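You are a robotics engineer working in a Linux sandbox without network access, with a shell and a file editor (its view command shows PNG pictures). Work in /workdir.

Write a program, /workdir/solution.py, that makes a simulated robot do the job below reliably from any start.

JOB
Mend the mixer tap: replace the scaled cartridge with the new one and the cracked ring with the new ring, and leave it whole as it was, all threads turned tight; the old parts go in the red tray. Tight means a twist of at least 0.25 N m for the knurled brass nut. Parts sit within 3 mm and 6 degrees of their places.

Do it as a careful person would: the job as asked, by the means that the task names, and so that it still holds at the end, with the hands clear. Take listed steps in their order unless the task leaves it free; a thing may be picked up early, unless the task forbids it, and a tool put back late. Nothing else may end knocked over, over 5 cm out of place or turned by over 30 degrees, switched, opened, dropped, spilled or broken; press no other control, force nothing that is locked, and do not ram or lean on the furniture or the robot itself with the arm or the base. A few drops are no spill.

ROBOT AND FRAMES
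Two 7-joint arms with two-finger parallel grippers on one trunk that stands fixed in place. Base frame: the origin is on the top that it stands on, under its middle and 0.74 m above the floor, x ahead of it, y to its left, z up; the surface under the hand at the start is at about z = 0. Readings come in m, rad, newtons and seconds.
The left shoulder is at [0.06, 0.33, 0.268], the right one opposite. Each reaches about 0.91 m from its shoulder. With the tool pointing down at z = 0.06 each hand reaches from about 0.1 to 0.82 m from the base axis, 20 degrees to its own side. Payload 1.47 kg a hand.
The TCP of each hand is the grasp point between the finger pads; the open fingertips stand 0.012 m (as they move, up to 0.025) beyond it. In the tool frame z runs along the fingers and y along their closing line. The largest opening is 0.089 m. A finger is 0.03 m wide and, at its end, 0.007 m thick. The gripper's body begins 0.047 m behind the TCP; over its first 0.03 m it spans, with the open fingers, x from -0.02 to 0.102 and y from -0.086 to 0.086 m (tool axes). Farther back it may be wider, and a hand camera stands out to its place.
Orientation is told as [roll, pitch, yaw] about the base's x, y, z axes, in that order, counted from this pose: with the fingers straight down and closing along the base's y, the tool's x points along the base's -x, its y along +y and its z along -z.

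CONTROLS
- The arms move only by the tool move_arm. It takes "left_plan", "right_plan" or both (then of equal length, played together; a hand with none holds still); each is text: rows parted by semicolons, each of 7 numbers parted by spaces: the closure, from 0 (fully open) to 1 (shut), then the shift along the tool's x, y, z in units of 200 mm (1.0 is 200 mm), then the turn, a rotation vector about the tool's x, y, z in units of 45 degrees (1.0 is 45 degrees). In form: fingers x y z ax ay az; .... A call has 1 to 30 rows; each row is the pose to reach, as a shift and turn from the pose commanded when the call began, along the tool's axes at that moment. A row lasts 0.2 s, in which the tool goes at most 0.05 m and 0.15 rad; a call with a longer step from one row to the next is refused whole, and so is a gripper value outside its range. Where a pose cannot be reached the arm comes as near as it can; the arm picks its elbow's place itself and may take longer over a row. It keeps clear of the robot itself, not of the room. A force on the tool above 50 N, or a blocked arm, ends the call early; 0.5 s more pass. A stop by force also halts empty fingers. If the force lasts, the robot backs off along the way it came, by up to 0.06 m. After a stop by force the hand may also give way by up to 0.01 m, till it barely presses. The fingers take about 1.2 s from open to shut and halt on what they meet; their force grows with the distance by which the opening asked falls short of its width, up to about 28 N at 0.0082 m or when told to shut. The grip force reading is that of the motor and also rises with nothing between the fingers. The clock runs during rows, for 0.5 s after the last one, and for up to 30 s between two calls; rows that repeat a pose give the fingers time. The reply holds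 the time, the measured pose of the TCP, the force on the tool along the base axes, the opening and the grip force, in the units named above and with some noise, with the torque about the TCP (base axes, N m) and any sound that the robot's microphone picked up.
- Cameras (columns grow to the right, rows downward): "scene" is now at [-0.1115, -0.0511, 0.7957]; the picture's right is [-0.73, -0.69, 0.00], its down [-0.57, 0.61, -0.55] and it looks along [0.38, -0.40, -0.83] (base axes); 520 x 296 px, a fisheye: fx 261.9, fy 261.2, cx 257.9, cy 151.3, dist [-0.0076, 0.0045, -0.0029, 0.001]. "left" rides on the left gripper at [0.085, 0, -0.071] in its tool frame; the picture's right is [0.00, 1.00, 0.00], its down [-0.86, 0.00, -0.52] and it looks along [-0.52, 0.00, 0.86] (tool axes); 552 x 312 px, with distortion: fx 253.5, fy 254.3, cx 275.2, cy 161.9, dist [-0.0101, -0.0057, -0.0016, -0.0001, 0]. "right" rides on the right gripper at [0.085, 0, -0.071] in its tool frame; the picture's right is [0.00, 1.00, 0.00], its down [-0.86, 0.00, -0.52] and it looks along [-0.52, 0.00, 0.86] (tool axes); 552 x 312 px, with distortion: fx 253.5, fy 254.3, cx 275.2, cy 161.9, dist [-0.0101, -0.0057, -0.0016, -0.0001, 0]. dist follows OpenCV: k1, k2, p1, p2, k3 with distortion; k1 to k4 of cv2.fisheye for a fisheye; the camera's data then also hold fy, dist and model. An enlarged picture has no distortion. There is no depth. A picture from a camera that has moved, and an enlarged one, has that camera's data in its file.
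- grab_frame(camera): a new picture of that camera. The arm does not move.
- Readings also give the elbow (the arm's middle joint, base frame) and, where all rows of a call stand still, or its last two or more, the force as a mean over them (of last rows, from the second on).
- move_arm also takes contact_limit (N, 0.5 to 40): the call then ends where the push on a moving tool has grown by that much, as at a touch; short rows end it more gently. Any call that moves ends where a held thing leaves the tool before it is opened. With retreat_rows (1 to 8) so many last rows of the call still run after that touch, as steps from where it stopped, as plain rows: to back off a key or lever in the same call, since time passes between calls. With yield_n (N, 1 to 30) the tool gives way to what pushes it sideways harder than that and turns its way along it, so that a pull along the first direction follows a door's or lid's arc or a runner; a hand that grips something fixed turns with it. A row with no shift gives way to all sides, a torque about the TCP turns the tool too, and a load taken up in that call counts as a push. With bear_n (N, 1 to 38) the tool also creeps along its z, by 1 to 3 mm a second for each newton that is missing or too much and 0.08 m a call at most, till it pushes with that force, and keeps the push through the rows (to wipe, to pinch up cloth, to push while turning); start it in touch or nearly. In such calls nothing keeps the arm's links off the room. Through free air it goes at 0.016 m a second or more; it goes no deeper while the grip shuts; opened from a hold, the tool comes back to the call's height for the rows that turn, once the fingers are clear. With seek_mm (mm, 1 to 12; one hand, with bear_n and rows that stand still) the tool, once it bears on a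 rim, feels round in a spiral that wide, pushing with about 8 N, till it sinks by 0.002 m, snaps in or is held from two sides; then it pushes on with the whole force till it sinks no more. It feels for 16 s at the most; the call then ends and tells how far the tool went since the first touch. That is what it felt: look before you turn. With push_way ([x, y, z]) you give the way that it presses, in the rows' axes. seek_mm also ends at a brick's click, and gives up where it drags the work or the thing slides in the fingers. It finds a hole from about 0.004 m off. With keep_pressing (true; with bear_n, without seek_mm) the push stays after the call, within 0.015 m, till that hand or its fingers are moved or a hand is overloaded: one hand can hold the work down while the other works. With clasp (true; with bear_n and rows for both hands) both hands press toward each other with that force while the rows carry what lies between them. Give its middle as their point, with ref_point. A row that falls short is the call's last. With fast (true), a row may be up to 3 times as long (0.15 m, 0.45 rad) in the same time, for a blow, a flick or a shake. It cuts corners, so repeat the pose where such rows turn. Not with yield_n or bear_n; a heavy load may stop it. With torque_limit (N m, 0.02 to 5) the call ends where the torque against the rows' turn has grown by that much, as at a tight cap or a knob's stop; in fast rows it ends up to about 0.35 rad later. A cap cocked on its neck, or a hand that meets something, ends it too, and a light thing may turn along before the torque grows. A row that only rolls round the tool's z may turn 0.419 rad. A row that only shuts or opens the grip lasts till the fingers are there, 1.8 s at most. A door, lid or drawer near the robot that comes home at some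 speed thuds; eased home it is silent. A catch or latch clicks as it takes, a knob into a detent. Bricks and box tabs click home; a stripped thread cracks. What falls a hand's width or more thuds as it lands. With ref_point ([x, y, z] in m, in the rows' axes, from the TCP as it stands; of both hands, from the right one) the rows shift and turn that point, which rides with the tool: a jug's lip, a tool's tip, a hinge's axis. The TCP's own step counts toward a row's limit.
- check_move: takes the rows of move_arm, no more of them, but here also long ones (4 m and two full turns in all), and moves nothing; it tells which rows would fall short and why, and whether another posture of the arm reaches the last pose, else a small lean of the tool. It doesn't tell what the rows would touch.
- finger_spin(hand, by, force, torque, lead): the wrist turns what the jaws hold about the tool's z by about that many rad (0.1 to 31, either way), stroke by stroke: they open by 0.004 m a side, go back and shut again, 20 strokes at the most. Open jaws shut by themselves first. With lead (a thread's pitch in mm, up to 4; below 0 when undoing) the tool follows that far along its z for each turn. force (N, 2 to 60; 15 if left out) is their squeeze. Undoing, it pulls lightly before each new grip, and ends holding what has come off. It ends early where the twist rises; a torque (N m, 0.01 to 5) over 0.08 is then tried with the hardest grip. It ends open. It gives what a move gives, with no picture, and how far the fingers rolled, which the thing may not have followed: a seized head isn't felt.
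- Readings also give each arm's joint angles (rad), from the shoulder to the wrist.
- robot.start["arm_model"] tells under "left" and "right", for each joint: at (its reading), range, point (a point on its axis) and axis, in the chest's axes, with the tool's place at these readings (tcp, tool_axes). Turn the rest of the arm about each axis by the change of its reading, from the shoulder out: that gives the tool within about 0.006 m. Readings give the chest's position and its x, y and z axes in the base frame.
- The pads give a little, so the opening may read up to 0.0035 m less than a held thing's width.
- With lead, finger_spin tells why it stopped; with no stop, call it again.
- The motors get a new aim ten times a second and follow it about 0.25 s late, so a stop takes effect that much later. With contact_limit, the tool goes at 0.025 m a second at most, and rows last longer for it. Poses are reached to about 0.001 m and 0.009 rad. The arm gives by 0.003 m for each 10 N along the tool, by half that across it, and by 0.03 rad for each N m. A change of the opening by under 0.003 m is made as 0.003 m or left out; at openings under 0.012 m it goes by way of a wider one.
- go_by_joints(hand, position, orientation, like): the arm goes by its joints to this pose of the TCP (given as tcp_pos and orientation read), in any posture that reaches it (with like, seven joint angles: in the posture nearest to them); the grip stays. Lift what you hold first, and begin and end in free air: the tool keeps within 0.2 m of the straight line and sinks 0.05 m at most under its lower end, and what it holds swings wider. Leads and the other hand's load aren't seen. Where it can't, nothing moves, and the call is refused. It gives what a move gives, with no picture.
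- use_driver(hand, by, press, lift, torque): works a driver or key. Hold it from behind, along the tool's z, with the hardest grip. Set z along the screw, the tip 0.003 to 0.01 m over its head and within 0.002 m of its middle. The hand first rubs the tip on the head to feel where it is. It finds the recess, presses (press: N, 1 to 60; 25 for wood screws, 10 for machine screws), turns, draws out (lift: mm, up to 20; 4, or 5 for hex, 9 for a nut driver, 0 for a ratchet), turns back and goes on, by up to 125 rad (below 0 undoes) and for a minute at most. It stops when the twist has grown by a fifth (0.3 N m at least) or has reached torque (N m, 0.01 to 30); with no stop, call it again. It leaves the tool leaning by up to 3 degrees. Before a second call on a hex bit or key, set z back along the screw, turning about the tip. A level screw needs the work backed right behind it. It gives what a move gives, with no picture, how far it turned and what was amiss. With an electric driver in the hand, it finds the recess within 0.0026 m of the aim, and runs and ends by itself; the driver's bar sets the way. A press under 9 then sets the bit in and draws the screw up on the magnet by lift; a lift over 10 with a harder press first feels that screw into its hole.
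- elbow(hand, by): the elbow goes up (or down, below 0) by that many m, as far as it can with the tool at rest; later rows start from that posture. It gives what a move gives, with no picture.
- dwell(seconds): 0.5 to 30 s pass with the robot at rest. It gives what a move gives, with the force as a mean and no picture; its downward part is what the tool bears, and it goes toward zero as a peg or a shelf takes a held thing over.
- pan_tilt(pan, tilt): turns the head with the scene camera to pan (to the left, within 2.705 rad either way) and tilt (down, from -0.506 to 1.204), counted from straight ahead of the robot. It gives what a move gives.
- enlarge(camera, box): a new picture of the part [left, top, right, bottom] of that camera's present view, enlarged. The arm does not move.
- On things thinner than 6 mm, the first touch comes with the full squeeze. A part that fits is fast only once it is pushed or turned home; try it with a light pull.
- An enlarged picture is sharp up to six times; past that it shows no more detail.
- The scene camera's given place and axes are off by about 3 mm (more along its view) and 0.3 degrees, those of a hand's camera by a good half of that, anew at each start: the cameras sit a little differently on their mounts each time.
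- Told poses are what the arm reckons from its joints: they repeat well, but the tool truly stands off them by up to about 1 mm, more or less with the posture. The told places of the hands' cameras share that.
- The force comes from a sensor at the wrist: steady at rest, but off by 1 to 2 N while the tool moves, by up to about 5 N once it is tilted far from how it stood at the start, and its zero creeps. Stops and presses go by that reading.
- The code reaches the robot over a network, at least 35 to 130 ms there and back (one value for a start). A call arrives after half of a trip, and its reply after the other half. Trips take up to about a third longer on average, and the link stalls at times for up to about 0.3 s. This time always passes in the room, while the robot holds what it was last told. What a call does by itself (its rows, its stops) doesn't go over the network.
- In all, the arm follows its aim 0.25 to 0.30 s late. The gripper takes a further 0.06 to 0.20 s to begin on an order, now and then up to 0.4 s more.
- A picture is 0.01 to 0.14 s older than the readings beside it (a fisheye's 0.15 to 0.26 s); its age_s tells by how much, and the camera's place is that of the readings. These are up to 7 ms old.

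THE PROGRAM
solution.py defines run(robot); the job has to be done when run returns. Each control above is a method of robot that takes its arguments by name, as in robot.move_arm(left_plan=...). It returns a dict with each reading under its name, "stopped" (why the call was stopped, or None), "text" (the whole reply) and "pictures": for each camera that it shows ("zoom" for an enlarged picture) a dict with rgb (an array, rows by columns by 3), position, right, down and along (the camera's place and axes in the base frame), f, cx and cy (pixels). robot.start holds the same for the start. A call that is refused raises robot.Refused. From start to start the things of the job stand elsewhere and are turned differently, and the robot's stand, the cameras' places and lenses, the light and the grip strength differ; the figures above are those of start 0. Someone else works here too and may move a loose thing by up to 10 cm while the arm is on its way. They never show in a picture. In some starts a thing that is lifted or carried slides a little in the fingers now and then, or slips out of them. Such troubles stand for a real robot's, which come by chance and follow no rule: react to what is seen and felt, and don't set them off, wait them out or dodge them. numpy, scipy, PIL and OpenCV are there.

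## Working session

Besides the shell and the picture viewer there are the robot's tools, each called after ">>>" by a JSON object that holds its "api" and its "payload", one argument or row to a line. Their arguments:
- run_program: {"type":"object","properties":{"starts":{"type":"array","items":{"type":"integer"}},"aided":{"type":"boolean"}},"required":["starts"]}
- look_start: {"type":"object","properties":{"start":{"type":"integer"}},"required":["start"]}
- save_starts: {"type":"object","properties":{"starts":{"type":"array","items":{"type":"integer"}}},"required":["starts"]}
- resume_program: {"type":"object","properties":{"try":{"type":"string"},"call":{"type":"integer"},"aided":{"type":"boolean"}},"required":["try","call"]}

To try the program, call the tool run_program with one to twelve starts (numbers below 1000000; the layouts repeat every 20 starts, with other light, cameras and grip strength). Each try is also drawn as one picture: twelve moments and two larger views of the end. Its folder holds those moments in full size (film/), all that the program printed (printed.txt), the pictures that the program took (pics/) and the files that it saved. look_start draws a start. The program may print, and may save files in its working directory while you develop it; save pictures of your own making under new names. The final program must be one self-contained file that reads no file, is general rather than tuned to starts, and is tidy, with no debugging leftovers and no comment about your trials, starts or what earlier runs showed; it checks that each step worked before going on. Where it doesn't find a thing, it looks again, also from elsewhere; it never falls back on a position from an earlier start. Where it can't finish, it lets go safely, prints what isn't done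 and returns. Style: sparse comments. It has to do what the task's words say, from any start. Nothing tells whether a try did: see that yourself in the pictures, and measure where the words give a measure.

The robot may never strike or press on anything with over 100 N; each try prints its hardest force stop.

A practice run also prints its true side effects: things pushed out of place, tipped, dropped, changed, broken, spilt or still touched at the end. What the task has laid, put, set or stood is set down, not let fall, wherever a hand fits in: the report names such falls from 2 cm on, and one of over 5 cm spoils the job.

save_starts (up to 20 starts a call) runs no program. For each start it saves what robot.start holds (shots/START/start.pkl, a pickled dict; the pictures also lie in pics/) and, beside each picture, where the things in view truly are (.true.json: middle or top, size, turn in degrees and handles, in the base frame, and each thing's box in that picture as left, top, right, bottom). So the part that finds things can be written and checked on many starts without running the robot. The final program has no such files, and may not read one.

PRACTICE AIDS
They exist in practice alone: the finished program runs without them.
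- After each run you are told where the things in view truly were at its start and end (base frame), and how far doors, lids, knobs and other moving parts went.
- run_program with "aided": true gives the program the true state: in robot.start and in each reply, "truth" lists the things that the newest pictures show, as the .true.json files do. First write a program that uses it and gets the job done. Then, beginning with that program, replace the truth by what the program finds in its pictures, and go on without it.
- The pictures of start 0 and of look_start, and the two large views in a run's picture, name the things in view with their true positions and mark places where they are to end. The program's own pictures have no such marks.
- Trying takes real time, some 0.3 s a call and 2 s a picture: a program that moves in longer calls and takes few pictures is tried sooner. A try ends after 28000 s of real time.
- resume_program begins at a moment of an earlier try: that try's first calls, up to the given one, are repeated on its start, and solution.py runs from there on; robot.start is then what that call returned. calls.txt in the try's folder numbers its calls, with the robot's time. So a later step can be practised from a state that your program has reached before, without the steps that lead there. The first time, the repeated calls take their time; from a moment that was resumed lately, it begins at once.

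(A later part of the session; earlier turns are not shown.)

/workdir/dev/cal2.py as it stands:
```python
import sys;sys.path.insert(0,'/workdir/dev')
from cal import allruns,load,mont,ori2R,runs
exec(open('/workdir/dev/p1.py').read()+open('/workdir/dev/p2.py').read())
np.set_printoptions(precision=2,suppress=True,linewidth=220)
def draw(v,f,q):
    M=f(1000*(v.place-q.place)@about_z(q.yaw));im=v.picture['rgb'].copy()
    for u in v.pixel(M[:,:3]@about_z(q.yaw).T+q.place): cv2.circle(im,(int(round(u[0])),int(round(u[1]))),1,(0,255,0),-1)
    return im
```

```bash
cd /workdir && cat dev/p2.py
```

```text
def peaks(scores, places, count, apart):
    """The best places that lie at least `apart` from each other."""
    scores, places, found = scores.ravel().copy(), places.reshape(scores.size, -1), []
    for _ in range(count):
        k = scores.argmax()
        found.append((scores[k], places[k]))
        scores[np.linalg.norm(places - places[k], axis=1) < apart] = -np.inf
    return found


def tints(view, blur):
    """Log colour of a whole picture with the table's cast taken out."""
    image = view.log_rgb(blur)
    image -= image.mean(2, keepdims=True)
    return image - np.median(image[:len(image) * 6 // 10].reshape(-1, 3), 0)


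def dot_hints(view, z, count):
    """Places at the level z where a red spot lies beside a blue one."""
    r, g, b = np.moveaxis(tints(view, 0.7), 2, 0)
    red, blue = [c - ndi.median_filter(c, 15)
                 for c in (r - (g + b) / 2, b - (r + g) / 2)]
    near = np.ones((7, 7), np.uint8)
    score = cv2.GaussianBlur(np.minimum(cv2.dilate(red, near), cv2.dilate(blue, near)), (0, 0), 1.5)
    pixels = grid(*map(np.arange, score.shape))[..., ::-1]
    return [(s, view.point(pixel, z)) for s, pixel in peaks(score, pixels, count, 15)]


def find_dots(view, guess, reach):
    """The lever's pose from the red and the blue dot on its top, or None."""
    cell, z = 0.0002, guess.place[2] + 0.024
    xy = guess.xy + grid(steps(reach, cell), steps(reach, cell))
    image, inside = view.level(view.picture["rgb"].astype(np.float32), xy, z)
    if inside.mean() < 0.1:
        return None
    image = cv2.GaussianBlur(image, (0, 0), 1)
    image /= np.median(image[inside] / (image[inside].mean(1, keepdims=True) + 1), 0) + 1e-3
    r, g, b = np.moveaxis(image, 2, 0)
    spots = []
    for strength in (r - np.maximum(g, b), b - np.maximum(r, g)):
        strength = strength * inside
        nearby = ndi.maximum_filter(ndi.uniform_filter(strength, 11), 31)
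        labels, count = ndi.label(ndi.binary_fill_holes(strength > np.maximum(0.45 * nearby, 12)))
        areas = np.bincount(labels.ravel()) * cell ** 2
        spots.append([xy[labels == k] for k in range(1, count + 1) if 32e-6 < areas[k] < 62e-6])
    for red in spots[0]:
        for blue in spots[1]:
            across = red.mean(0) - blue.mean(0)
            spread, axes = np.linalg.eigh(np.cov(red.T) + np.cov(blue.T))
            along = axes[:, 1] @ unit(bearing(across) - PI / 2)
            if 0.0054 < np.linalg.norm(across) < 0.0076 and abs(along) > 0.97 and spread[1] > 2.5 * spread[0]:
                middle = (red.mean(0) + blue.mean(0)) / 2
                return Pose(np.r_[middle, guess.place[2]], bearing(axes[:, 1] * along), 1.0)
    return None


def lug_yaw(view, foot):
    """The new cartridge's yaw from the blue that stands out beyond its barrel, or None."""
    yaws = np.radians(np.arange(0, 360, 2))
    ways, eye = unit(yaws - PI / 2).T, view.place - foot
    shares = (eye[2] - np.linspace(0, 0.034, 9)) / (eye[2] - 0.027)
    rays = eye[:2] + np.multiply.outer(shares, 0.0173 * ways - eye[:2])
    beyond = np.linalg.norm(rays, axis=-1).min(0) > 0.016
    image = view.log_rgb(1.5)
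    blue = view.level(image[..., 2] - image[..., 0], foot[:2] + 0.0173 * ways[None], foot[2] + 0.027)[0][0]
    lug = beyond & (blue > np.median(blue[beyond]) + 0.25)
    middle = unit(yaws[lug]).sum(1)
    return bearing(middle) if 6 <= lug.sum() <= 20 and np.linalg.norm(middle) > 0.9 * lug.sum() else None


# ---------------------------------------------------------------- the table

CELL = 0.004
CELLS = grid(np.arange(-0.1, 0.72, CELL), np.arange(-0.96, 0.72, CELL))
TRAY = np.array([0.08, 0.06])
TRAY_FLOOR = 0.004
PLATE = 0.016


def local(pose, xy):
    return (xy - pose.xy) @ about_z(pose.yaw)[:2, :2]


def outside(pose, xy, half, shift=(0, 0)):
    """How far points lie outside a rectangle that rides on the pose; below 0 within it."""
    return (np.abs(local(pose, xy) - shift) - half).max(-1)


def from_above(views, feature, z):
    """Each cell's least value among the views that show it; NaN where none does."""
    least = np.full(CELLS.shape[:2], np.nan, np.float32)
    for view in views:
        image = feature(view).astype(np.float32)
        fingers = ndi.binary_dilation(view.fingers(), iterations=6)
        image[fingers] = np.nan
        values, inside = view.level(image, CELLS, z)
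        least = np.fmin(least, np.where(inside, values, np.nan))
    return least


def redness(view):
    r, g, b = np.moveaxis(tints(view, 1), 2, 0)
    return np.clip((r - np.maximum(g, b) - 0.15) / 0.2, 0, 1)


def warmth(view):
    r, g, b = np.moveaxis(tints(view, 1.5), 2, 0)
    return np.clip(((r + g) / 2 - b) / 0.1, -0.6, 1.3) * (np.abs(r - g) < 0.15)


def busyness(view):
    image = view.log_rgb(1)
    slope = np.sqrt((cv2.Sobel(image, -1, 1, 0) ** 2 + cv2.Sobel(image, -1, 0, 1) ** 2).mean(2)) / 8
    sharp = (slope > max(0.022, 3.5 * np.median(slope))).astype(np.uint8)
    return cv2.morphologyEx(sharp, cv2.MORPH_CLOSE, cv2.getStructuringElement(cv2.MORPH_ELLIPSE, (13, 13)))


def best_contrast(values, inner, outer, yaws, allowed=True):
    """The pose at which the seen values under `inner` exceed those under `outer` the most."""
    seen = np.isfinite(values).astype(np.float32)
    values = np.nan_to_num(values)
    offsets = grid(steps(0.25, CELL), steps(0.25, CELL))
    best = Pose(np.zeros(3), 0.0, -np.inf)
    for yaw in yaws:
        means, enough = [], allowed
        for region in (inner, outer):
            kernel = region(local(Pose(np.zeros(3), yaw), offsets)).astype(np.float32)
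            kernel /= kernel.sum()
            total, share = [cv2.filter2D(a, -1, kernel, borderType=cv2.BORDER_CONSTANT)
                            for a in (values, seen)]
            means.append(total / (0.9 * share + 0.1))
            enough = enough & (share > 0.45)
        scores = np.where(enough, means[0] - means[1], -np.inf)
        k = np.unravel_index(scores.argmax(), scores.shape)
        if scores[k] > best.score:
            best = Pose(np.r_[CELLS[k], 0], yaw, scores[k])
    return best


def find_tray(values, least):
    def band(a, b):
        return lambda q: np.abs((np.abs(q) - TRAY).max(-1) - (a + b) / 2) < (b - a) / 2
    tray = best_contrast(values, band(-0.022, 0), band(0, 0.016), np.radians(np.arange(0, 180, 4)))
    return tray if tray.score > least else None


def find_leaflet(values):
    """The middle of the leaflet's front edge, with yaw pointing to its back."""
    def strip(a, b):
        return lambda q: (q[..., 0] > a) & (q[..., 0] < b) & (np.abs(q[..., 1]) < 0.21)

    def around(q):
        beside = (np.abs(q[..., 0] - 0.01) < 0.03) & (np.abs(np.abs(q[..., 1]) - 0.235) < 0.025)
        return strip(-0.025, 0)(q) | beside

    edge = best_contrast(values, strip(0, 0.08), around, np.radians(np.arange(-30, 31, 2)),
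                         CELLS[..., 0] < 0.64)
    return edge if edge.score > 0.6 else None


class Table:
    """What stands on the table, as far as the hand has to keep clear of it."""

    def __init__(self, views, tap):
        self.tap = tap
        red, warm = from_above(views, redness, 0.02), from_above(views, warmth, 0.006)
        busy = from_above(views, busyness, 0)
        self.red_tray, self.parts_tray = find_tray(red, 0.6), find_tray(warm, 0.35)
        self.taken = np.isnan(busy) | (busy > 0.5)
        printed = np.where(ndi.binary_dilation(red > 0.3, iterations=5), 0 * busy, warm + busy)
        if self.parts_tray:
            printed[outside(self.parts_tray, CELLS, TRAY) < 0.01] = 0
        self.leaflet = find_leaflet(printed)

    def floor(self, xy):
        level = PLATE * (outside(self.tap, xy, (0.085, 0.06), (0.04, 0)) < 0)
        for tray in filter(None, (self.red_tray, self.parts_tray)):
            level = np.maximum(level, TRAY_FLOOR * (outside(tray, xy, TRAY) < 0))
        return level

    def heights(self, parts, column):
        height = self.floor(CELLS)

        def raise_to(cells, z):
            np.maximum(height, np.where(cells, z, 0), out=height)

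        for post, r in (((0.06, 0.33), 0.08), ((0.06, -0.33), 0.08), ((-0.05, 0), 0.1)):
            raise_to(np.linalg.norm(CELLS - post, axis=-1) < r, 0.5)
        for tray, rim in ((self.red_tray, 0.025), (self.parts_tray, 0.011)):
            if tray:
                raise_to(np.abs(outside(tray, CELLS, TRAY) + 0.002) < 0.005, rim)
        if self.leaflet:
            behind = local(self.leaflet, CELLS)[..., 0]
            raise_to(outside(self.leaflet, CELLS, (0.11, 0.23), (0.1, 0)) < 0,
                     np.minimum(0.27, 0.02 + 2 * behind))
        raise_to(outside(self.tap, CELLS, (0.09, 0.014), (0.085, 0)) < 0, 0.085)
        raise_to(np.linalg.norm(CELLS - self.tap.xy, axis=-1) < 0.029, column)
        for part in parts:
            for a, r in part.footprint:
                middle = part.pose.xy + a * unit(part.pose.yaw)
                raise_to(np.linalg.norm(CELLS - middle, axis=-1) < r, part.pose.place[2] + part.height)
        return height


def hand_discs(z, gap):
    """The hand from above as discs: ahead, to the left, radius, and how low they reach."""
    tips = [(a, side * (gap / 2 + 0.005), 0.007, z - 0.022) for a in (-0.01, 0, 0.01) for side in (-1, 1)]
    fingers = [(0, side * (gap / 2 + 0.014), 0.018, z) for side in (-1, 1)]
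    knuckles = [(0, side * 0.05, 0.04, z + 0.03) for side in (-1, 1)]
    return tips + fingers + knuckles + [(-0.07, 0, 0.04, z + 0.04), (0, 0, 0.075, z + 0.1)]


def room(height, discs, xy, yaws):
    """The least distance between the discs and anything as high as they, by yaw and place."""
    least = np.full((len(yaws), len(xy)), 0.06)
    for z in {disc[3] for disc in discs}:
        free = ndi.distance_transform_edt(height < max(z - 0.002, 0.006)) * CELL
        for ahead, left, r, _ in (disc for disc in discs if disc[3] == z):
            for k, yaw in enumerate(yaws):
                cell = (xy + ahead * unit(yaw) + left * unit(yaw + PI / 2) - CELLS[0, 0]) / CELL
                least[k] = np.minimum(least[k], ndi.map_coordinates(free, cell.T, order=1, mode="nearest") - r)
    return least
```

```bash
cd /workdir && cat dev/p3.py
```

```text
# ---------------------------------------------------------------- the arms

CRUISE = 0.2


class Arm:
    def __init__(self, robot, hand):
        self.robot, self.hand = robot, hand
        self.side = 1 if hand == "left" else -1
        self.shoulder = np.array([0.06, 0.33 * self.side])
        self.closure = self.load = 0.0
        self.fix, self.calibrated = np.zeros(6), False
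        self.take_over(robot.start)
        self.lens = robot.start["pictures"][hand]
        camera = View(self.lens)
        self.mount = self.R.T @ (camera.place - self.place), self.R.T @ camera.axes

    def take_over(self, reply):
        self.reply = reply
        self.place, self.R = self.tcp, self.axes

    def reading(self, name):
        return np.array(self.reply[f"{self.hand}_{name}"], float)

    @property
    def tcp(self):
        return self.reading("tcp_pos")

    @property
    def axes(self):
        return Rotation.from_euler("xyz", self.reading("orientation")).as_matrix() @ DOWN

    @property
    def yaw(self):
        return yaw_of(self.R)

    @property
    def gap(self):
        return float(self.reading("finger_gap"))

    @property
    def push(self):
        return self.reading("contact_force")[2]

    @property
    def twist(self):
        return self.reading("moment")[2]

    def distance(self, xy):
        return np.linalg.norm(xy - self.shoulder, axis=-1)

    def azimuth(self, place):
        return bearing((np.asarray(place)[..., :2] - self.shoulder).T)

    def ease(self, xy, yaw):
        """How far the wrist stays from its end stop, where the camera faces the shoulder."""
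        return np.abs(wrap(yaw - self.azimuth(xy)))

    def winding(self, place, yaw):
        """How far the wrist has to turn for the pose, without passing its end stop."""
        wound = PI + self.side * self.reading("joint angles")[6]
        wound += wrap(self.yaw - self.azimuth(self.place) - wound)
        return (yaw - self.azimuth(place)) % (2 * PI) - wound

    def go(self, *places, yaw=None, pitch=0.0, gap=None, step=0.045, rest=1, **options):
        """Moves in straight lines through the places; returns whether the move was stopped."""
        corners = np.array([self.place, *places], float)
        marks = np.cumsum(np.r_[0, np.linalg.norm(np.diff(corners, axis=0), axis=1) + 1e-6])
        share = np.linspace(0, 1, 300)
        path = np.array([np.interp(share * marks[-1], marks, axis) for axis in corners.T]).T
        turn, lean = 0 * share, np.zeros(3)
        if yaw is not None:
            turn = share * self.winding(path[-1], yaw) + np.unwrap(self.azimuth(path)) - self.azimuth(path[0])
            rest_of_turn = self.R.T @ about_z(-turn[-1]) @ pointing_down(yaw, pitch)
            lean = Rotation.from_matrix(rest_of_turn).as_rotvec()
        if gap is not None:
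            self.closure = float(np.clip(1 - gap / FULL_GAP, 0, 1))
        angle = np.abs(np.diff(turn)) + np.linalg.norm(lean) * share[1]
        rows = np.cumsum(np.r_[0, np.maximum(marks[-1] * share[1] / step, angle / 0.135) + 1e-9])
        ends = np.r_[np.linspace(0, rows[-1], int(np.ceil(rows[-1])) + 1)[1:], np.full(rest, rows[-1])]
        poses = [(np.array([np.interp(end, rows, axis) for axis in path.T]),
                  about_z(np.interp(end, rows, turn)) @ self.R
                  @ Rotation.from_rotvec(np.interp(end, rows, share) * lean).as_matrix()) for end in ends]
        size = 30 if np.abs(turn).max() < 2.4 else 20
        return any(self.play(poses[k:k + size], options) for k in range(0, len(poses), size))

    def play(self, poses, options):
        rows = [[self.closure, *(self.R.T @ (place - self.place) / 0.2),
                 *(Rotation.from_matrix(self.R.T @ R).as_rotvec() / (PI / 4))] for place, R in poses]
        plan = ";".join(" ".join(f"{value:.5f}" for value in row) for row in rows)
        self.reply = self.robot.move_arm(**{self.hand + "_plan": plan}, **options)
        self.place, self.R = poses[-1]
        short = "out of reach" in self.reply["text"]
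        if short or self.reply["stopped"] or "bear_n" in options or "yield_n" in options:
            self.take_over(self.reply)
        elif np.linalg.norm(self.reading("contact_force")) < 2:
            slack = Rotation.from_matrix(self.R.T @ self.axes).as_rotvec()
            self.place = self.place + 0.4 * (self.tcp - self.place)
            self.R = self.R @ Rotation.from_rotvec(0.4 * slack).as_matrix()
        stopped = self.reply["stopped"] or ""
        if self.load and (self.gap < self.load - 0.005 or "left the tool" in stopped):
            raise Slipped("it slipped out of the fingers")
        if short:
            raise Miss(f"the {self.hand} hand cannot reach {np.round(poses[-1][0], 2)}")
        if stopped and not options:
            raise Miss(f"the {self.hand} hand was stopped on its way")
        return bool(stopped)

    def go_to_height(self, z, **options):
        return self.go([*self.place[:2], z], **options)

    def aim(self, place, yaw):
        """Goes to the pose and takes out what the arm falls short of it."""
        self.go(place, yaw=yaw)
        if np.linalg.norm((self.tcp - place)[:2]) > 0.0006:
            self.go(place, yaw=yaw)

    def touch_down(self, z, force=4):
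        return self.go_to_height(z, step=0.004, contact_limit=force)

    def set_gap(self, gap):
        self.load = 0.0
        self.go(gap=gap, rest=0)

    def spin(self, **options):
        self.load = 0.0
        self.take_over(self.robot.finger_spin(hand=self.hand, **options))
        self.closure = 1 - self.gap / FULL_GAP
        return self.reply["stopped"] or ""

    def frame(self):
        return View(self.robot.grab_frame(camera=self.hand)["pictures"][self.hand], self.fix)

    def close_up(self, foot, radius, height):
        """An enlarged picture of an upright cylinder of space, or None if that is out of view."""
        right, down, along = (self.axes @ self.mount[1]).T
        whole = View(dict(self.lens, position=self.tcp + self.axes @ self.mount[0],
                          right=right, down=down, along=along), self.fix)
        rim = radius * unit(np.arange(12) * PI / 6).T
        pixels = whole.pixel([foot + [*xy, z] for xy in rim for z in (0, height)])
        size = self.lens["rgb"].shape[1::-1]
        low, high = np.clip(pixels.min(0), 0, size), np.clip(pixels.max(0), 0, size)
        if (high - low).min() < 8:
            return None
        half = np.maximum((high - low) / 2, 46)
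        middle = np.clip((low + high) / 2, half, size - half)
        box = [int(v) for v in (*(middle - half), *(middle + half))]
        return View(self.robot.enlarge(camera=self.hand, box=box)["pictures"]["zoom"], self.fix)
```

```bash
cd /workdir && cat dev/p4.py
```

```text
# ---------------------------------------------------------------- the job

@dataclass(eq=False)
class Part:
    name: str
    outline: Callable
    radius: float
    height: float
    width: float            # where the fingers take it
    hold: float             # the TCP's height over its foot in the grip
    crown: float            # where fingertips meet it from above, over its foot
    seat: float             # its foot's height in the tap ...
    entry: float            # ... where it may first meet the tap
    guided: float           # ... and from where the tap guides it
    push: float = 0.0       # the force that the grip can push it on with, if it is a push fit
    sides: int = 0          # how many ways the fingers can take it; 0 if round
    handle: tuple = ()
    pose: Pose = None       # where it stands when loose; a score of 0 means somewhere near there
    proud: float = 0.0      # how far over its seat it stands when in the tap

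    @property
    def footprint(self):
        return [(0, self.radius), *self.handle]

    @property
    def opening(self):
        return self.width + (0.016 if self.height < 0.01 else 0.022)


def cartridge(name):
    return Part(name, cartridge_outline, 0.019, 0.066, 0.009, 0.071, 0.066, 0.078, 0.107, 0.102, 30, 4)


def ring(name):
    return Part(name, ring_outline, 0.017, 0.008, 0.034, 0.026, 0.008, 0.112, 0.122, 0.116)


ALL_YAWS = np.arange(24) * PI / 12
LOOKOUTS = ((0.42, 0.22, -0.36), (0.24, 0.14, -0.22), (0.33, 0.4, -0.55), (0.35, 0.1, -0.2))
COLLAR = 0.107
STEM = 0.144
HOVER = 0.115
CLEAR = 0.17
FINGERTIP = 0.025
TIGHT = 0.35


class Job:
    def __init__(self, robot):
        self.arms = Arm(robot, "left"), Arm(robot, "right")
        self.lever = Part("lever", lever_outline, 0.019, 0.028, 0.038, 0.028, 0.024, 0.133, STEM, 0.141, 15, 2,
                          ((0.035, 0.012), (0.055, 0.012), (0.078, 0.012)))
        self.cover = Part("cover", cover_outline, 0.027, 0.036, 0.054, 0.032, 0.036, 0.095, 0.124, 0.105, 8)
        self.nut = Part("nut", nut_outline, 0.023, 0.026, 0.046, 0.028, 0.026, 0.098, 0.12, 0.108)
        self.old_ring, self.new_ring = ring("cracked ring"), ring("new ring")
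        self.old_cartridge, self.new_cartridge = cartridge("scaled cartridge"), cartridge("new cartridge")
        self.stack = [self.old_cartridge, self.old_ring, self.nut, self.cover, self.lever]
        self.parts = self.stack + [self.new_cartridge, self.new_ring]
        self.arm = self.table = self.held = self.grip = self.bias = None

    @property
    def tap(self):
        return self.table.tap

    def in_tap(self, part):
        return Pose(np.r_[self.tap.xy, part.seat + part.proud], self.tap.yaw)

    def summit(self):
        return max([COLLAR] + [part.seat + part.proud + part.height for part in self.stack])

    # ---- getting about

    def survey(self):
        """Looks straight down from both hands till the tap and the trays are found."""
        views, lever = [], None
        for arm in self.arms:
            arm.go_to_height(0.43, rest=0)
        for k, (x, left, right) in enumerate(LOOKOUTS):
            for arm, y in zip(self.arms, (left, right)):
                arm.go([x, y, 0.43], yaw=PI, pitch=0.545)
                views.append(arm.frame())
                lever = lever or self.spot_lever(arm, views[-1], self.lever.seat)
            if k and lever:
                self.table = Table(views, Pose(np.r_[lever.xy, 0], lever.yaw))
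                if self.table.red_tray and self.table.parts_tray:
                    return
        if not (lever and self.table.red_tray):
            raise Trouble("the tap or the red tray is not in sight")

    def heights(self, xy=None, but=None):
        at_tap = xy is not None and np.linalg.norm(xy - self.tap.xy) < 0.02
        return self.table.heights([part for part in self.parts if part.pose and part.pose.score and part is not but],
                                  0.097 if at_tap else self.summit())

    def merit(self, xy, z, gap, yaws, but=None):
        """How well the hand fits in at each of the yaws; below 0 where it does not."""
        clear = room(self.heights(xy, but), hand_discs(z, gap), xy[None], yaws)[:, 0]
        ease = self.arm.ease(xy, yaws)
        turn = np.abs([self.arm.winding(xy, yaw) for yaw in yaws])
        return np.minimum(clear, 0.025) + 0.004 * np.minimum(ease, 1.2) - (ease < 0.35) - 0.0003 * turn

    def best_yaw(self, xy, z, gap, but=None):
        return ALL_YAWS[self.merit(xy, z, gap, ALL_YAWS, but).argmax()]

    def open_air(self, xy):
        """The nearest place that the hand can cruise to: within reach, and in front of the leaflet."""
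        arm, leaflet = self.arm, self.table.leaflet
        xy = arm.shoulder + (xy - arm.shoulder) * np.clip(1, 0.21 / arm.distance(xy), 0.65 / arm.distance(xy))
        return xy - max(0, local(leaflet, xy)[0]) * unit(leaflet.yaw) if leaflet else xy

    def travel(self, xy, z, yaw, gap=None):
        """Goes over the things on the table, round the arm's own post."""
        arm = self.arm
        here = arm.place[:2]
        if np.linalg.norm(xy - here) < 0.055 and abs(arm.winding(xy, yaw)) < 0.3:
            level = max(z, arm.place[2])
            arm.go([*here, level], [*xy, level], [*xy, z], yaw=yaw, gap=gap, rest=2)
            return
        a, b = self.open_air(here), self.open_air(xy)
        share = np.clip((arm.shoulder - a) @ (b - a) / ((b - a) @ (b - a) + 1e-9), 0, 1)
        level = max(CRUISE, self.summit() + 0.035)
        if arm.place[2] < level - 0.002:
            arm.go([*here, max(arm.place[2], CLEAR)], [*a, level], rest=0)
        level = max(level, arm.place[2])
        arm.go([*a, level], [*self.open_air(a + share * (b - a)), level], [*b, level], yaw=yaw, gap=gap, rest=0)
        arm.go([*b, max(z, CRUISE)], [*xy, max(z, CLEAR)], [*xy, z], yaw=yaw, rest=2)

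    def withdraw(self, arm):
        xy, z = arm.place[:2], arm.place[2]
        inward = arm.shoulder + min(0.6, arm.distance(xy)) * unit(arm.azimuth(xy))
        if z < 0.33:
            arm.go([*xy, max(z, CRUISE)], [*inward, 0.33], rest=0)
        arm.go([0.3, 0.52 * arm.side, 0.42], yaw=PI)

    def use_arm_for(self, *places):
        """Keeps the arm at work if it reaches the places with ease, else takes the nearer."""
        def stretch(arm):
            return max(arm.distance(xy) for xy in (self.tap.xy, *places))

        arm = self.arm if self.arm and stretch(self.arm) < 0.65 else min(self.arms, key=stretch)
        if arm is not self.arm:
            self.withdraw(next(other for other in self.arms if other is not arm))
            self.arm = arm
        if not arm.calibrated:
            self.calibrate()

    # ---- seeing and feeling

    def spot_lever(self, arm, view, z):
        for strength, xy in dot_hints(view, z + 0.024, 3):
            guess = Pose(np.r_[xy, z])
            near = strength > 0.1 and arm.close_up(guess.place, 0.03, 0.03)
            pose = near and find_dots(near, guess, 0.03)
            if pose:
                return pose
        return None

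    def measure(self, part, guess, reach, view=None):
        """The part's pose from a close-up, if it stands within `reach` of the guess; None is the bare tap."""
        radius, height = (part.radius, part.height) if part else (0.019, 0)
        view = view or self.arm.close_up(guess.place, radius + reach + 0.003, height)
        if view is None:
            return None
        if part is self.lever:
            return find_dots(view, guess, reach + 0.01)
        outline = collar_outline if not part else stem_outline if part.sides and part in self.stack else part.outline
        pose = fit(view, outline, guess, (reach, reach, 0), 0.15 if not part or part.sides else 0)
        return pose if pose.score > 0.11 + 4 * reach else None

    def tap_top(self):
        """The tap's topmost part and its pose; None stands for the collar."""
        if self.stack:
            return self.stack[-1], self.in_tap(self.stack[-1])
        return None, Pose(np.r_[self.tap.xy, COLLAR], self.tap.yaw)

    def sight_tap(self, yaw):
        """Hovers by the tap, so that nothing held hides it, and finds its topmost part anew."""
        held, (top, guess) = self.held, self.tap_top()
        z = self.summit() + (held.hold + 0.024 if held else 0.04)
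        aside = np.array([0.03, 0.04 * bool(held.handle)] if held else [0, 0])
        for turn, reach in ((0, 0.007), (0, 0.02), (1.2, 0.02)):
            yaw += turn * np.sign(wrap(yaw - self.arm.azimuth(self.tap.xy)))
            self.travel(self.tap.xy + turned(aside, yaw), z, yaw)
            pose = self.measure(top, guess, reach)
            if pose:
                keyed = not top or top is self.lever and not top.proud
                self.table.tap = Pose(np.r_[pose.xy, 0], pose.yaw if keyed else self.tap.yaw)
                return Pose(pose.place, pose.yaw if top and top.proud else self.tap.yaw, pose.score)
        raise Miss("the tap does not look as it should")

    def calibrate(self):
        """Finds the camera's true mounting from views of the tap all round."""
        arm, sights = self.arm, []
        top, guess = self.tap_top()
        level = guess.place[2] + (top.crown if top else 0)
        turns = [0.6, 1.9, 3.2, 4.5, 5.7]
        if abs(arm.winding(self.tap.xy, arm.azimuth(self.tap.xy) + turns[0])) > PI:
            turns.reverse()
        for turn, z in zip(turns, (0.235, 0.2, 0.235, 0.2, 0.2)):
            self.travel(self.tap.xy, z, arm.azimuth(self.tap.xy) + turn, FULL_GAP)
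            view = arm.close_up(np.r_[self.tap.xy, level - 0.026], 0.042, 0.03)
            pose = self.measure(top, guess, 0.012, view)
            if pose:
                sights.append((view.picture, view.pixel([*pose.xy, level])))
        if len(sights) < 3:
            raise Miss("the tap cannot be seen well enough")

        def misfit(x):
            misses = [View(picture, x[:6]).point(pixel, level) - x[6:] for picture, pixel in sights]
            return np.r_[np.ravel(misses) / 0.0002, x[:3] / 0.002, x[3:6] / 0.003]

        x = least_squares(misfit, np.r_[arm.fix, self.tap.xy], x_scale=0.001).x
        arm.fix, arm.calibrated = x[:6], True
        self.table.tap = Pose(np.r_[x[6:], 0], self.tap.yaw)

    def feel_for(self, part, force=0, margin=0.012):
        """Finds by a touch from above, or a push of that force, whether and how high the part sits in the tap."""
        arm = self.arm
        seated = part.seat + part.crown + FINGERTIP
        self.travel(self.tap.xy, seated + margin, arm.yaw if arm.ease(self.tap.xy, arm.yaw) > 0.3 else arm.yaw + PI)
        arm.set_gap(0 if part.sides else 0.024)
        if arm.touch_down(seated - 0.005) and force and arm.tcp[2] > seated - 0.003:
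            arm.go(rest=8, bear_n=force)
        proud = arm.tcp[2] - seated
        arm.go_to_height(arm.tcp[2] + 0.02, rest=0)
        if proud < -0.003:
            return False
        part.pose, part.proud = None, proud if proud > 0.002 else 0.0
        self.stack.append(part)
        return True

    def search(self, part):
        """Looks for a loose part round about where it was, from several sides."""
        arm, middle = self.arm, part.pose.xy
        for k in range(8):
            yaw = arm.azimuth(middle) + (PI, PI / 2, -PI / 2, 0.6)[k % 4]
            xy = middle + 0.18 * (k // 4) * unit(yaw)
            self.travel(self.open_air(xy), 0.235, arm.azimuth(xy) + wrap(yaw - arm.azimuth(middle)), FULL_GAP)
            for guess in self.candidates(part, xy):
                part.pose = self.confirm(part, guess) or part.pose
                if part.pose.score:
                    return True
        return False

    def candidates(self, part, xy):
        arm, view = self.arm, self.arm.frame()
        if part is self.lever:
            pose = self.spot_lever(arm, view, 0)
            return [pose] if pose else []
        places = xy + grid(steps(0.16, 0.0015), steps(0.16, 0.0015)).reshape(-1, 2)
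        for known in [self.tap] + [other.pose for other in self.parts if other.pose and other.pose.score]:
            places = places[np.linalg.norm(places - known.xy, axis=1) > 0.025]
        places = np.c_[places, self.table.floor(places)]
        draw = barrel_outline if part.sides else part.outline
        field = cv2.GaussianBlur(view.edges(), (0, 0), 0.8)
        scores = support(view, field, draw(1000 * (view.place - [*xy, 0])), 0, places)
        found = []
        for _, place in peaks(scores, places, 4, 0.02):
            near = arm.close_up(place, part.radius + 0.01, part.height)
            found += [fit(near, draw, Pose(place), (0.006, 0.006, 0))] if near else []
        return sorted((pose for pose in found if pose.score > 0.2), key=lambda pose: -pose.score)[:2]

    def confirm(self, part, guess):
        """Looks at a candidate from nearer, the new cartridge from straight above for its lug."""
        arm, yaw = self.arm, self.arm.yaw
        if part is not self.new_cartridge:
            self.travel(self.open_air(guess.xy), CRUISE, yaw)
            if part.sides == 4:
                return fit(arm.close_up(guess.place, 0.03, 0.07), cartridge_outline, guess, (0.003, 0.003, 0), PI / 4)
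            return self.measure(part, guess, 0.015)
        self.travel(self.open_air(guess.xy + 0.085 * unit(yaw)), CRUISE, yaw)
        view = arm.close_up(guess.place, part.radius + 0.008, part.height)
        pose = fit(view, shoulder_outline, guess, (0.004, 0.004, 0))
        pose.yaw = lug_yaw(view, pose.place)
        return None if pose.yaw is None else pose

    def recover(self, part):
        """Finds a part that is not where it was: on the table, or fallen back into the tap."""
        self.use_arm_for(part.pose.xy)
        near = np.linalg.norm(part.pose.xy - self.tap.xy) < 0.07
        if not (near and self.feel_for(part, margin=0.06) or self.search(part)):
            raise Trouble(f"the {part.name} is not to be found")

    # ---- handling

    def grasp_yaw(self, part, pose):
        z = pose.place[2] + part.hold
        if not part.sides:
            return self.best_yaw(pose.xy, z, part.opening, part)
        turns = np.arange(part.sides) * 2 * PI / part.sides
        merit = self.merit(pose.xy, z, part.opening, pose.yaw + turns, part)
        if part not in self.stack:
            merit += self.merit(self.tap.xy, part.seat + part.hold, part.opening, self.tap.yaw + turns)
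        if part is self.new_cartridge:
            merit[1::2] += 0.01
        return pose.yaw + turns[merit.argmax()]

    def pick(self, part, *then):
        """Takes the part from the tap or the table, with an arm that also reaches where it goes then."""
        if part.pose and not part.pose.score:
            self.recover(part)
        pose = part.pose or self.in_tap(part)
        self.use_arm_for(pose.xy, *then)
        arm, yaw = self.arm, self.grasp_yaw(part, pose)
        if part in self.stack:
            pose = self.sight_tap(yaw)
        else:
            self.travel(pose.xy, HOVER, yaw, part.opening)
            pose = self.measure(part, pose, 0.008)
        if pose and part.sides:
            yaw = pose.yaw + whole(yaw - pose.yaw, part.sides)
        if not (pose and self.reach_round(part, pose, yaw)):
            if part.pose:
                part.pose = Pose(part.pose.place)
            raise Miss(f"the {part.name} is not where it was")
        if part is self.nut and part in self.stack:
            self.unscrew()
        else:
            arm.set_gap(0)
        if abs(arm.gap - part.width) > 0.004:
            arm.set_gap(part.opening)
            raise Miss(f"the fingers did not get the {part.name}")
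        arm.closure, arm.load = 1.0, part.width
        self.held, part.pose = part, None
        if part in self.stack:
            self.pull_off()

    def reach_round(self, part, pose, yaw):
        """Lowers the open fingers round the part and notes how it stands between them."""
        arm = self.arm
        above = pose.place[2] + part.height + 0.035
        self.travel(pose.xy, above, yaw, part.opening)
        if np.linalg.norm(arm.tcp[:2] - pose.xy) > 0.0006:
            arm.aim([*pose.xy, above], yaw)
        if arm.touch_down(pose.place[2] + part.hold, 6):
            return False
        view = arm.close_up(pose.place, part.radius + 0.006, part.height)
        pose = self.measure(part, pose, 0.003, view)
        if pose:
            frame = about_z(yaw_of(arm.axes))
            turn = whole(pose.yaw - yaw, 4) if part.sides == 4 else wrap(pose.yaw - yaw_of(arm.axes))
            self.grip = Pose((pose.place - arm.tcp) @ frame * [1, 0, 1], turn)
            free = pose if part in self.stack else fit(view, part.outline, pose, (0.003, 0.003, 0.003), step=0.0003)
            self.bias = (free.place - pose.place) @ frame
        return bool(pose)

    def unscrew(self):
        for _ in range(4):
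            if "come off" in self.arm.spin(by=-30, lead=-2, force=25):
                return

    def pull_off(self):
        """Pulls the held part out of the tap, gently enough that the tap stays standing."""
        arm, part = self.arm, self.held
        start, weight = arm.tcp[2], 2.5
        self.stack = [other for other in self.stack if other is not part]
        for _ in range(25):
            arm.go(arm.place + [0, 0, 0.002], rest=0)
            risen = arm.tcp[2] - start
            if risen > 0.003 and arm.push > -weight:
                part.proud = 0.0
                return
            if risen > 0.008 and arm.push < -22:
                break
        arm.go_to_height(start, step=0.003)
        self.let_go()
        self.stack.append(part)
        raise Miss(f"the {part.name} does not come off")

    def check_grip(self):
        """Measures how the held part sits in the fingers now; it may have slid."""
        arm, part, grip = self.arm, self.held, self.grip
        yaw = yaw_of(arm.axes)
        guess = Pose(arm.tcp + about_z(yaw) @ grip.place, yaw + grip.yaw)
        view = arm.close_up(guess.place - [0, 0, 0.014], part.radius + 0.006, part.height + 0.02)
        pose = fit(view, part.outline, guess, (0.002, 0.002, 0), 0.25 if part.handle else 0)
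        slid = fit(view, part.outline, Pose(guess.place - [0, 0, 0.006], pose.yaw), (0.004, 0.004, 0.012))
        slid.place = slid.place - about_z(yaw) @ self.bias
        if abs(slid.place[2] - guess.place[2]) > 0.0012 and slid.score > 1.1 * pose.score:
            pose = slid
        if pose.score > 0.12:
            self.grip = Pose((pose.place - arm.tcp) @ about_z(yaw), wrap(pose.yaw - yaw))

    def foot(self):
        return self.arm.tcp + about_z(self.arm.yaw) @ self.grip.place

    def let_go(self):
        self.arm.set_gap(self.held.opening)
        self.held = None

    def set_down(self, xy, yaw):
        arm, part = self.arm, self.held
        floor = self.table.floor(xy)
        self.travel(xy, floor + part.hold + 0.028, yaw)
        self.check_grip()
        arm.touch_down(floor - self.grip.place[2] - 0.005, 3)
        guess = Pose(np.r_[self.foot()[:2], floor], yaw + self.grip.yaw)
        self.let_go()
        part.pose = guess
        arm.go_to_height(HOVER, rest=2)
        part.pose = self.measure(part, guess, 0.005) or guess
        if not part.pose.score:
            raise Miss(f"the {part.name} does not stand where it was put")

    def park(self):
        """Stands the held part on a free place near the tap."""
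        arm, part = self.arm, self.held
        places = CELLS[::3, ::3].reshape(-1, 2)
        places = places[(np.abs(arm.distance(places) - 0.42) < 0.17) & (places[:, 0] > 0.1)]
        if self.table.leaflet:
            places = places[local(self.table.leaflet, places)[:, 0] < -0.03]
        height = np.maximum(self.heights(), 0.025 * (self.table.taken | (self.table.floor(CELLS) > 0)))
        ahead = np.cos(self.grip.yaw)
        discs = hand_discs(part.hold, part.opening) + [(a * ahead, 0, r, 0) for a, r in part.footprint]
        yaws = ALL_YAWS[::2]
        merit = np.minimum(room(height, discs, places, yaws), 0.022)
        merit -= 0.03 * np.linalg.norm(places - self.tap.xy, axis=1)
        merit -= (arm.ease(places, yaws[:, None]) < 0.8) + 0.0007 * np.abs(
            [arm.winding(places, yaw) for yaw in yaws])
        i, j = np.unravel_index(merit.argmax(), merit.shape)
        self.set_down(places[j], yaws[i])
        if part is self.new_cartridge:
            part.pose.score = 0.0

    def offer(self):
        """Lowers the held part into the tap till the tap guides it."""
        arm, part = self.arm, self.held
        yaw = self.best_yaw(self.tap.xy, part.seat + part.hold, part.opening)
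        for _ in range(3):
            self.sight_tap(self.tap.yaw - self.grip.yaw if part.sides else yaw)
            self.check_grip()
            yaw = self.tap.yaw - self.grip.yaw if part.sides else yaw
            xy, hang = self.tap.xy - turned(self.grip.xy, yaw), -self.grip.place[2]
            self.travel(xy, arm.place[2], yaw)
            arm.aim([*xy, max(part.entry, self.summit()) + 0.005 + hang], yaw)
            arm.touch_down(part.seat + hang - 0.001)
            if self.foot()[2] > part.guided:
                self.check_grip()
            if self.foot()[2] > part.guided:
                arm.go(rest=1, bear_n=9, seek_mm=3)
            if self.foot()[2] < part.guided:
                return
        raise Miss(f"the {part.name} does not go in")

    def push_in(self):
        arm, part = self.arm, self.held
        yaw = arm.yaw
        arm.go(rest=12, bear_n=part.push)
        for turn in (0.06, -0.06, 0.12, -0.12) if part is self.new_cartridge else ():
            if self.foot()[2] > part.seat + 0.003:
                arm.go(arm.place, yaw=yaw + turn, rest=6, bear_n=part.push)

    def screw_on(self):
        """Runs the nut down and turns it on till the wrist feels that it is tight."""
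        arm = self.arm
        for _ in range(4):
            if arm.spin(by=30, lead=2, force=25, torque=0.1):
                break
        arm.go(arm.place, yaw=arm.azimuth(arm.place) + 3.5, gap=self.nut.opening)
        slack = arm.twist
        arm.set_gap(0)
        for _ in range(40):
            arm.go(arm.place, yaw=arm.yaw - 0.025)
            if arm.twist - slack > TIGHT:
                return True
        return False

    # ---- the steps

    def find_spare(self, part):
        tray = self.table.parts_tray
        part.pose = Pose(tray.place if tray else 2 * self.tap.place - self.table.red_tray.place)
        self.recover(part)

    def put_aside(self, part):
        self.pick(part)
        self.park()

    def discard(self, part):
        tray = self.table.red_tray
        self.pick(part, tray.xy)
        arm = self.arm
        way = unit(tray.yaw) * np.sign(unit(tray.yaw) @ (arm.shoulder - tray.xy))
        xy = tray.xy + (0.042 if part.sides else -0.005) * way
        self.set_down(xy, self.best_yaw(xy, TRAY_FLOOR + part.hold, part.opening))
        self.travel(self.open_air(tray.xy - 0.03 * unit(arm.yaw)), 0.235, arm.yaw, FULL_GAP)
        tray = self.table.red_tray = find_tray(from_above([arm.frame()], redness, 0.02), 0.6) or tray
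        if outside(tray, part.pose.xy, TRAY) > -part.radius:
            raise Miss(f"the {part.name} is not in the red tray")

    def fit_on(self, part):
        if part in self.stack:
            self.put_aside(part)
        self.pick(part)
        self.offer()
        tight = part is not self.nut or self.screw_on()
        if part.push:
            self.push_in()
        proud = self.foot()[2] - part.seat
        self.let_go()
        part.pose = Pose(self.tap.place)
        if not self.feel_for(part, 38 if part.push else 0, max(proud, 0) + 0.012) or part.proud or not tight:
            raise Miss(f"the {part.name} is not home")

    def persist(self, step, part):
        for tries_left in range(6, -1, -1):
            try:
                if self.held:
                    self.pull_off()
                    self.park()
                return step(part)
            except Miss as miss:
                if isinstance(miss, Slipped):
                    self.held.pose, self.held = Pose(self.arm.place * [1, 1, 0]), None
                    self.arm.set_gap(part.opening)
                if not tries_left:
                    raise

    def work(self):
        self.survey()
        for step, parts in ((self.find_spare, (self.new_cartridge, self.new_ring)),
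                            (self.put_aside, (self.lever, self.cover, self.nut)),
                            (self.discard, (self.old_ring, self.old_cartridge)),
                            (self.fit_on, (self.new_cartridge, self.new_ring, self.nut, self.cover, self.lever))):
            for part in parts:
                self.persist(step, part)
        self.sight_tap(self.arm.yaw)
        self.withdraw(self.arm)
```

```bash
cd /workdir && cat dev/spy.py dev/t2.py dev/lg; cat dev/shw.py; ls runs; ls runs/016_start1 | head -20
```

```text
import pickle, time, traceback, sys
class Spy:
    def __init__(s, robot):
        s._r=robot;s.start=robot.start;s.Refused=robot.Refused;s.T={};s.data=[];s.n=0;s.last=robot.start;s.job=None
        s.f=open('log.txt','w');s.note(robot.start,'start',{})
    def log(s,*a): print(*a,file=s.f,flush=True)
    def where(s):
        f=sys._getframe();o=[]
        while f:
            if isinstance(f.f_locals.get('self'),Job) and f.f_code.co_name not in('work','persist'):
                p=f.f_locals.get('part');o.append(f.f_code.co_name+(':'+p.name.replace(' ','_') if isinstance(p,Part) and not any(':' in x for x in o) else ''))
            f=f.f_back
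        return '/'.join(o[::-1])
    def note(s,r,call,kw):
        w=s.where()
        if 't' in r and call!='start':
            s.last=r
            h=kw.get('hand') or ('left' if 'left_plan' in kw else 'right')
            ex=[l[:150] for l in r['text'].split('\n') if not l.startswith(('left_','right_','t:','chest','head')) and 'joints allow' not in l]
            o={k:v for k,v in kw.items() if not k.endswith('plan') and k!='hand'}
            s.log(s.n,r['t'],w,h[0],call if call!='move_arm' else '',o or '',r[h+'_tcp_pos'],r[h+'_orientation'],'F',r[h+'_contact_force'],'M',r[h+'_moment'],'g',r[h+'_finger_gap'],round(r[h+'_finger_force']),*ex)
        for t in r.get('truth',[]):
            n=t['name']
            if n in s.T and 'centre' in t and n!='red towel':
                if np.linalg.norm(np.array(t['centre'])-s.T[n]['centre'])>.0015 or abs(t['yaw']-s.T[n]['yaw'])>1 or t['tilt']!=s.T[n]['tilt']: s.log('      TRUTH',n,t['centre'],t['yaw'],t['tilt'],t['foot_top_z'])
                else: continue
            s.T[n]=t
        for k,p in r.get('pictures',{}).items():
            q=dict(p);q['rgb']=cv2.imencode('.png',p['rgb'])[1]
            if call!='start': s.log(s.n,'pic',len(s.data),w,k)
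            s.data.append(dict(tag=w,cam=k,pic=q,n=s.n,truth={**s.T,**{t['name']:t for t in r.get('truth',[])}},fix=s.job.arm.fix if s.job and s.job.arm else np.zeros(6),hand=kw.get('camera'),read={a:b for a,b in s.last.items() if a not in('pictures','truth','text','arm_model')}))
    def __getattr__(s,name):
        def f(**kw):
            r=getattr(s._r,name)(**kw);s.n+=1;s.note(r,name,kw);return r
        return f
def fmt(p): return 'None' if not isinstance(p,Pose) else '(%.1f %.1f %.1f y%.1f s%.2f)'%(*(p.place*1e3),np.degrees(wrap(p.yaw)),p.score)
def run(robot):
    S=Spy(robot);t0=time.time();job=S.job=Job(S);g=globals()
    def logged(name):
        f=g[name]
        def h(view,*a,**k):
            r=f(view,*a,**k)
            guess=[x for x in a if isinstance(x,Pose)][0]
            S.log('      ',name,getattr(a[0],'__name__',''),fmt(guess),'->',fmt(r))
            for d in S.data[-3:]:
                if d['pic']['position'] is view.picture['position'] and r: d.setdefault('fits',[]).append((getattr(a[0],'__name__','lever_outline'),r.place,r.yaw,r.score))
            return r
        g[name]=h
    logged('fit');logged('find_dots')
    def ini(self,*a):
        Exception.__init__(self,*a);S.log('      RAISE',type(self).__name__,*a,S.where());print(S.n,type(self).__name__,*a)
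    Trouble.__init__=ini
    if 'tweak' in g: tweak(job,S)
    try: job.work();print('finished')
    except Exception: print(traceback.format_exc()[-160:]);S.log(traceback.format_exc())
    finally:
        pickle.dump(S.data,open('data.pkl','wb'));print('real',int(time.time()-t0),'sim',S.last['t'],'calls',S.n)
        for a in job.arms: S.log('fix',a.hand,np.round(a.fix*1e3,1))
TIGHT=0.7
#!/bin/bash
# lg run from to
awk -v a=$2 -v b=$3 '/^[0-9]/{n=$1} n>=a && n<=b' /workdir/runs/$1/log.txt | sed 's/fit_on[:\/]//; s/\[[-.0-9]*, [-.0-9]*, \([-.0-9]*\)\] F/y\1 F/; s/offer\///; s/bring\///; s/, /,/g; s/knurled brass //; s/chrome //; s/stopped in row \([0-9]*\) ([a-z]* hand): the force on the tool changed.*/CONTACT\1/; s/\b0\.\([0-9]\)/.\1/g; s/   */ /g; s/_outline//; s/contact_limit/cl/' | grep -v "^[0-9]* pic" | cut -c1-${4:-190}
import sys;sys.path.insert(0,'/workdir/dev')
from cal2 import *
def tile(d,w=420,h=300,ov=True):
    v=View(d['pic'],d['fix']);im=d['pic']['rgb'];k=min(w/im.shape[1],h/im.shape[0])
    im=cv2.resize(im,None,fx=k,fy=k,interpolation=cv2.INTER_AREA if k<1 else cv2.INTER_LINEAR)
    for j,(n,p,y,s) in enumerate(d.get('fits',[]) if ov else []):
        M=globals()[n](1000*(v.place-p)@about_z(y))
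        for u in ((v.pixel(M[:,:3]@about_z(y).T+p)+.5)*k-.5)[::2]:
            if 0<=u[0]<im.shape[1]-1 and 0<=u[1]<im.shape[0]-1: im[int(round(u[1])),int(round(u[0]))]=[(255,0,0),(0,255,0),(255,255,0)][j%3]
    return im
if __name__=='__main__':
    ims=[];L=[]
    for a in sys.argv[1:]:
        r,sel=a.split(':',1);D=load(r)
        for i,d in enumerate(D):
            if (str(i) in sel.split(',') or (not sel[0].isdigit() and all(x in d['tag'] for x in sel.split('+')))): ims.append(tile(d));L.append('%s %d %s %s'%(r[-8:],i,d['tag'][-22:],' '.join('%.2f'%f[3] for f in d.get('fits',[]))))
    mont(ims[:12],3,labels=L);print(len(ims))
002_start1
003_start1
004_start1
005_start1
006_start1
007_start1
008_start1
009_start1
010_start1
011_start0
011_start2
011_start3
011_start5
012_start10
012_start11
012_start12
012_start13
012_start14
012_start15
012_start16
012_start4
012_start6
012_start7
012_start8
012_start9
013_start1
013_start4
013_start8
014_start1
014_start10
014_start13
014_start17
014_start4
014_start8
015_start1
015_start13
015_start4
015_start8
016_start1
016_start10
016_start13
016_start17
016_start4
calls.txt
data.pkl
film
film.png
log.txt
pics
printed.txt
solution.py
```

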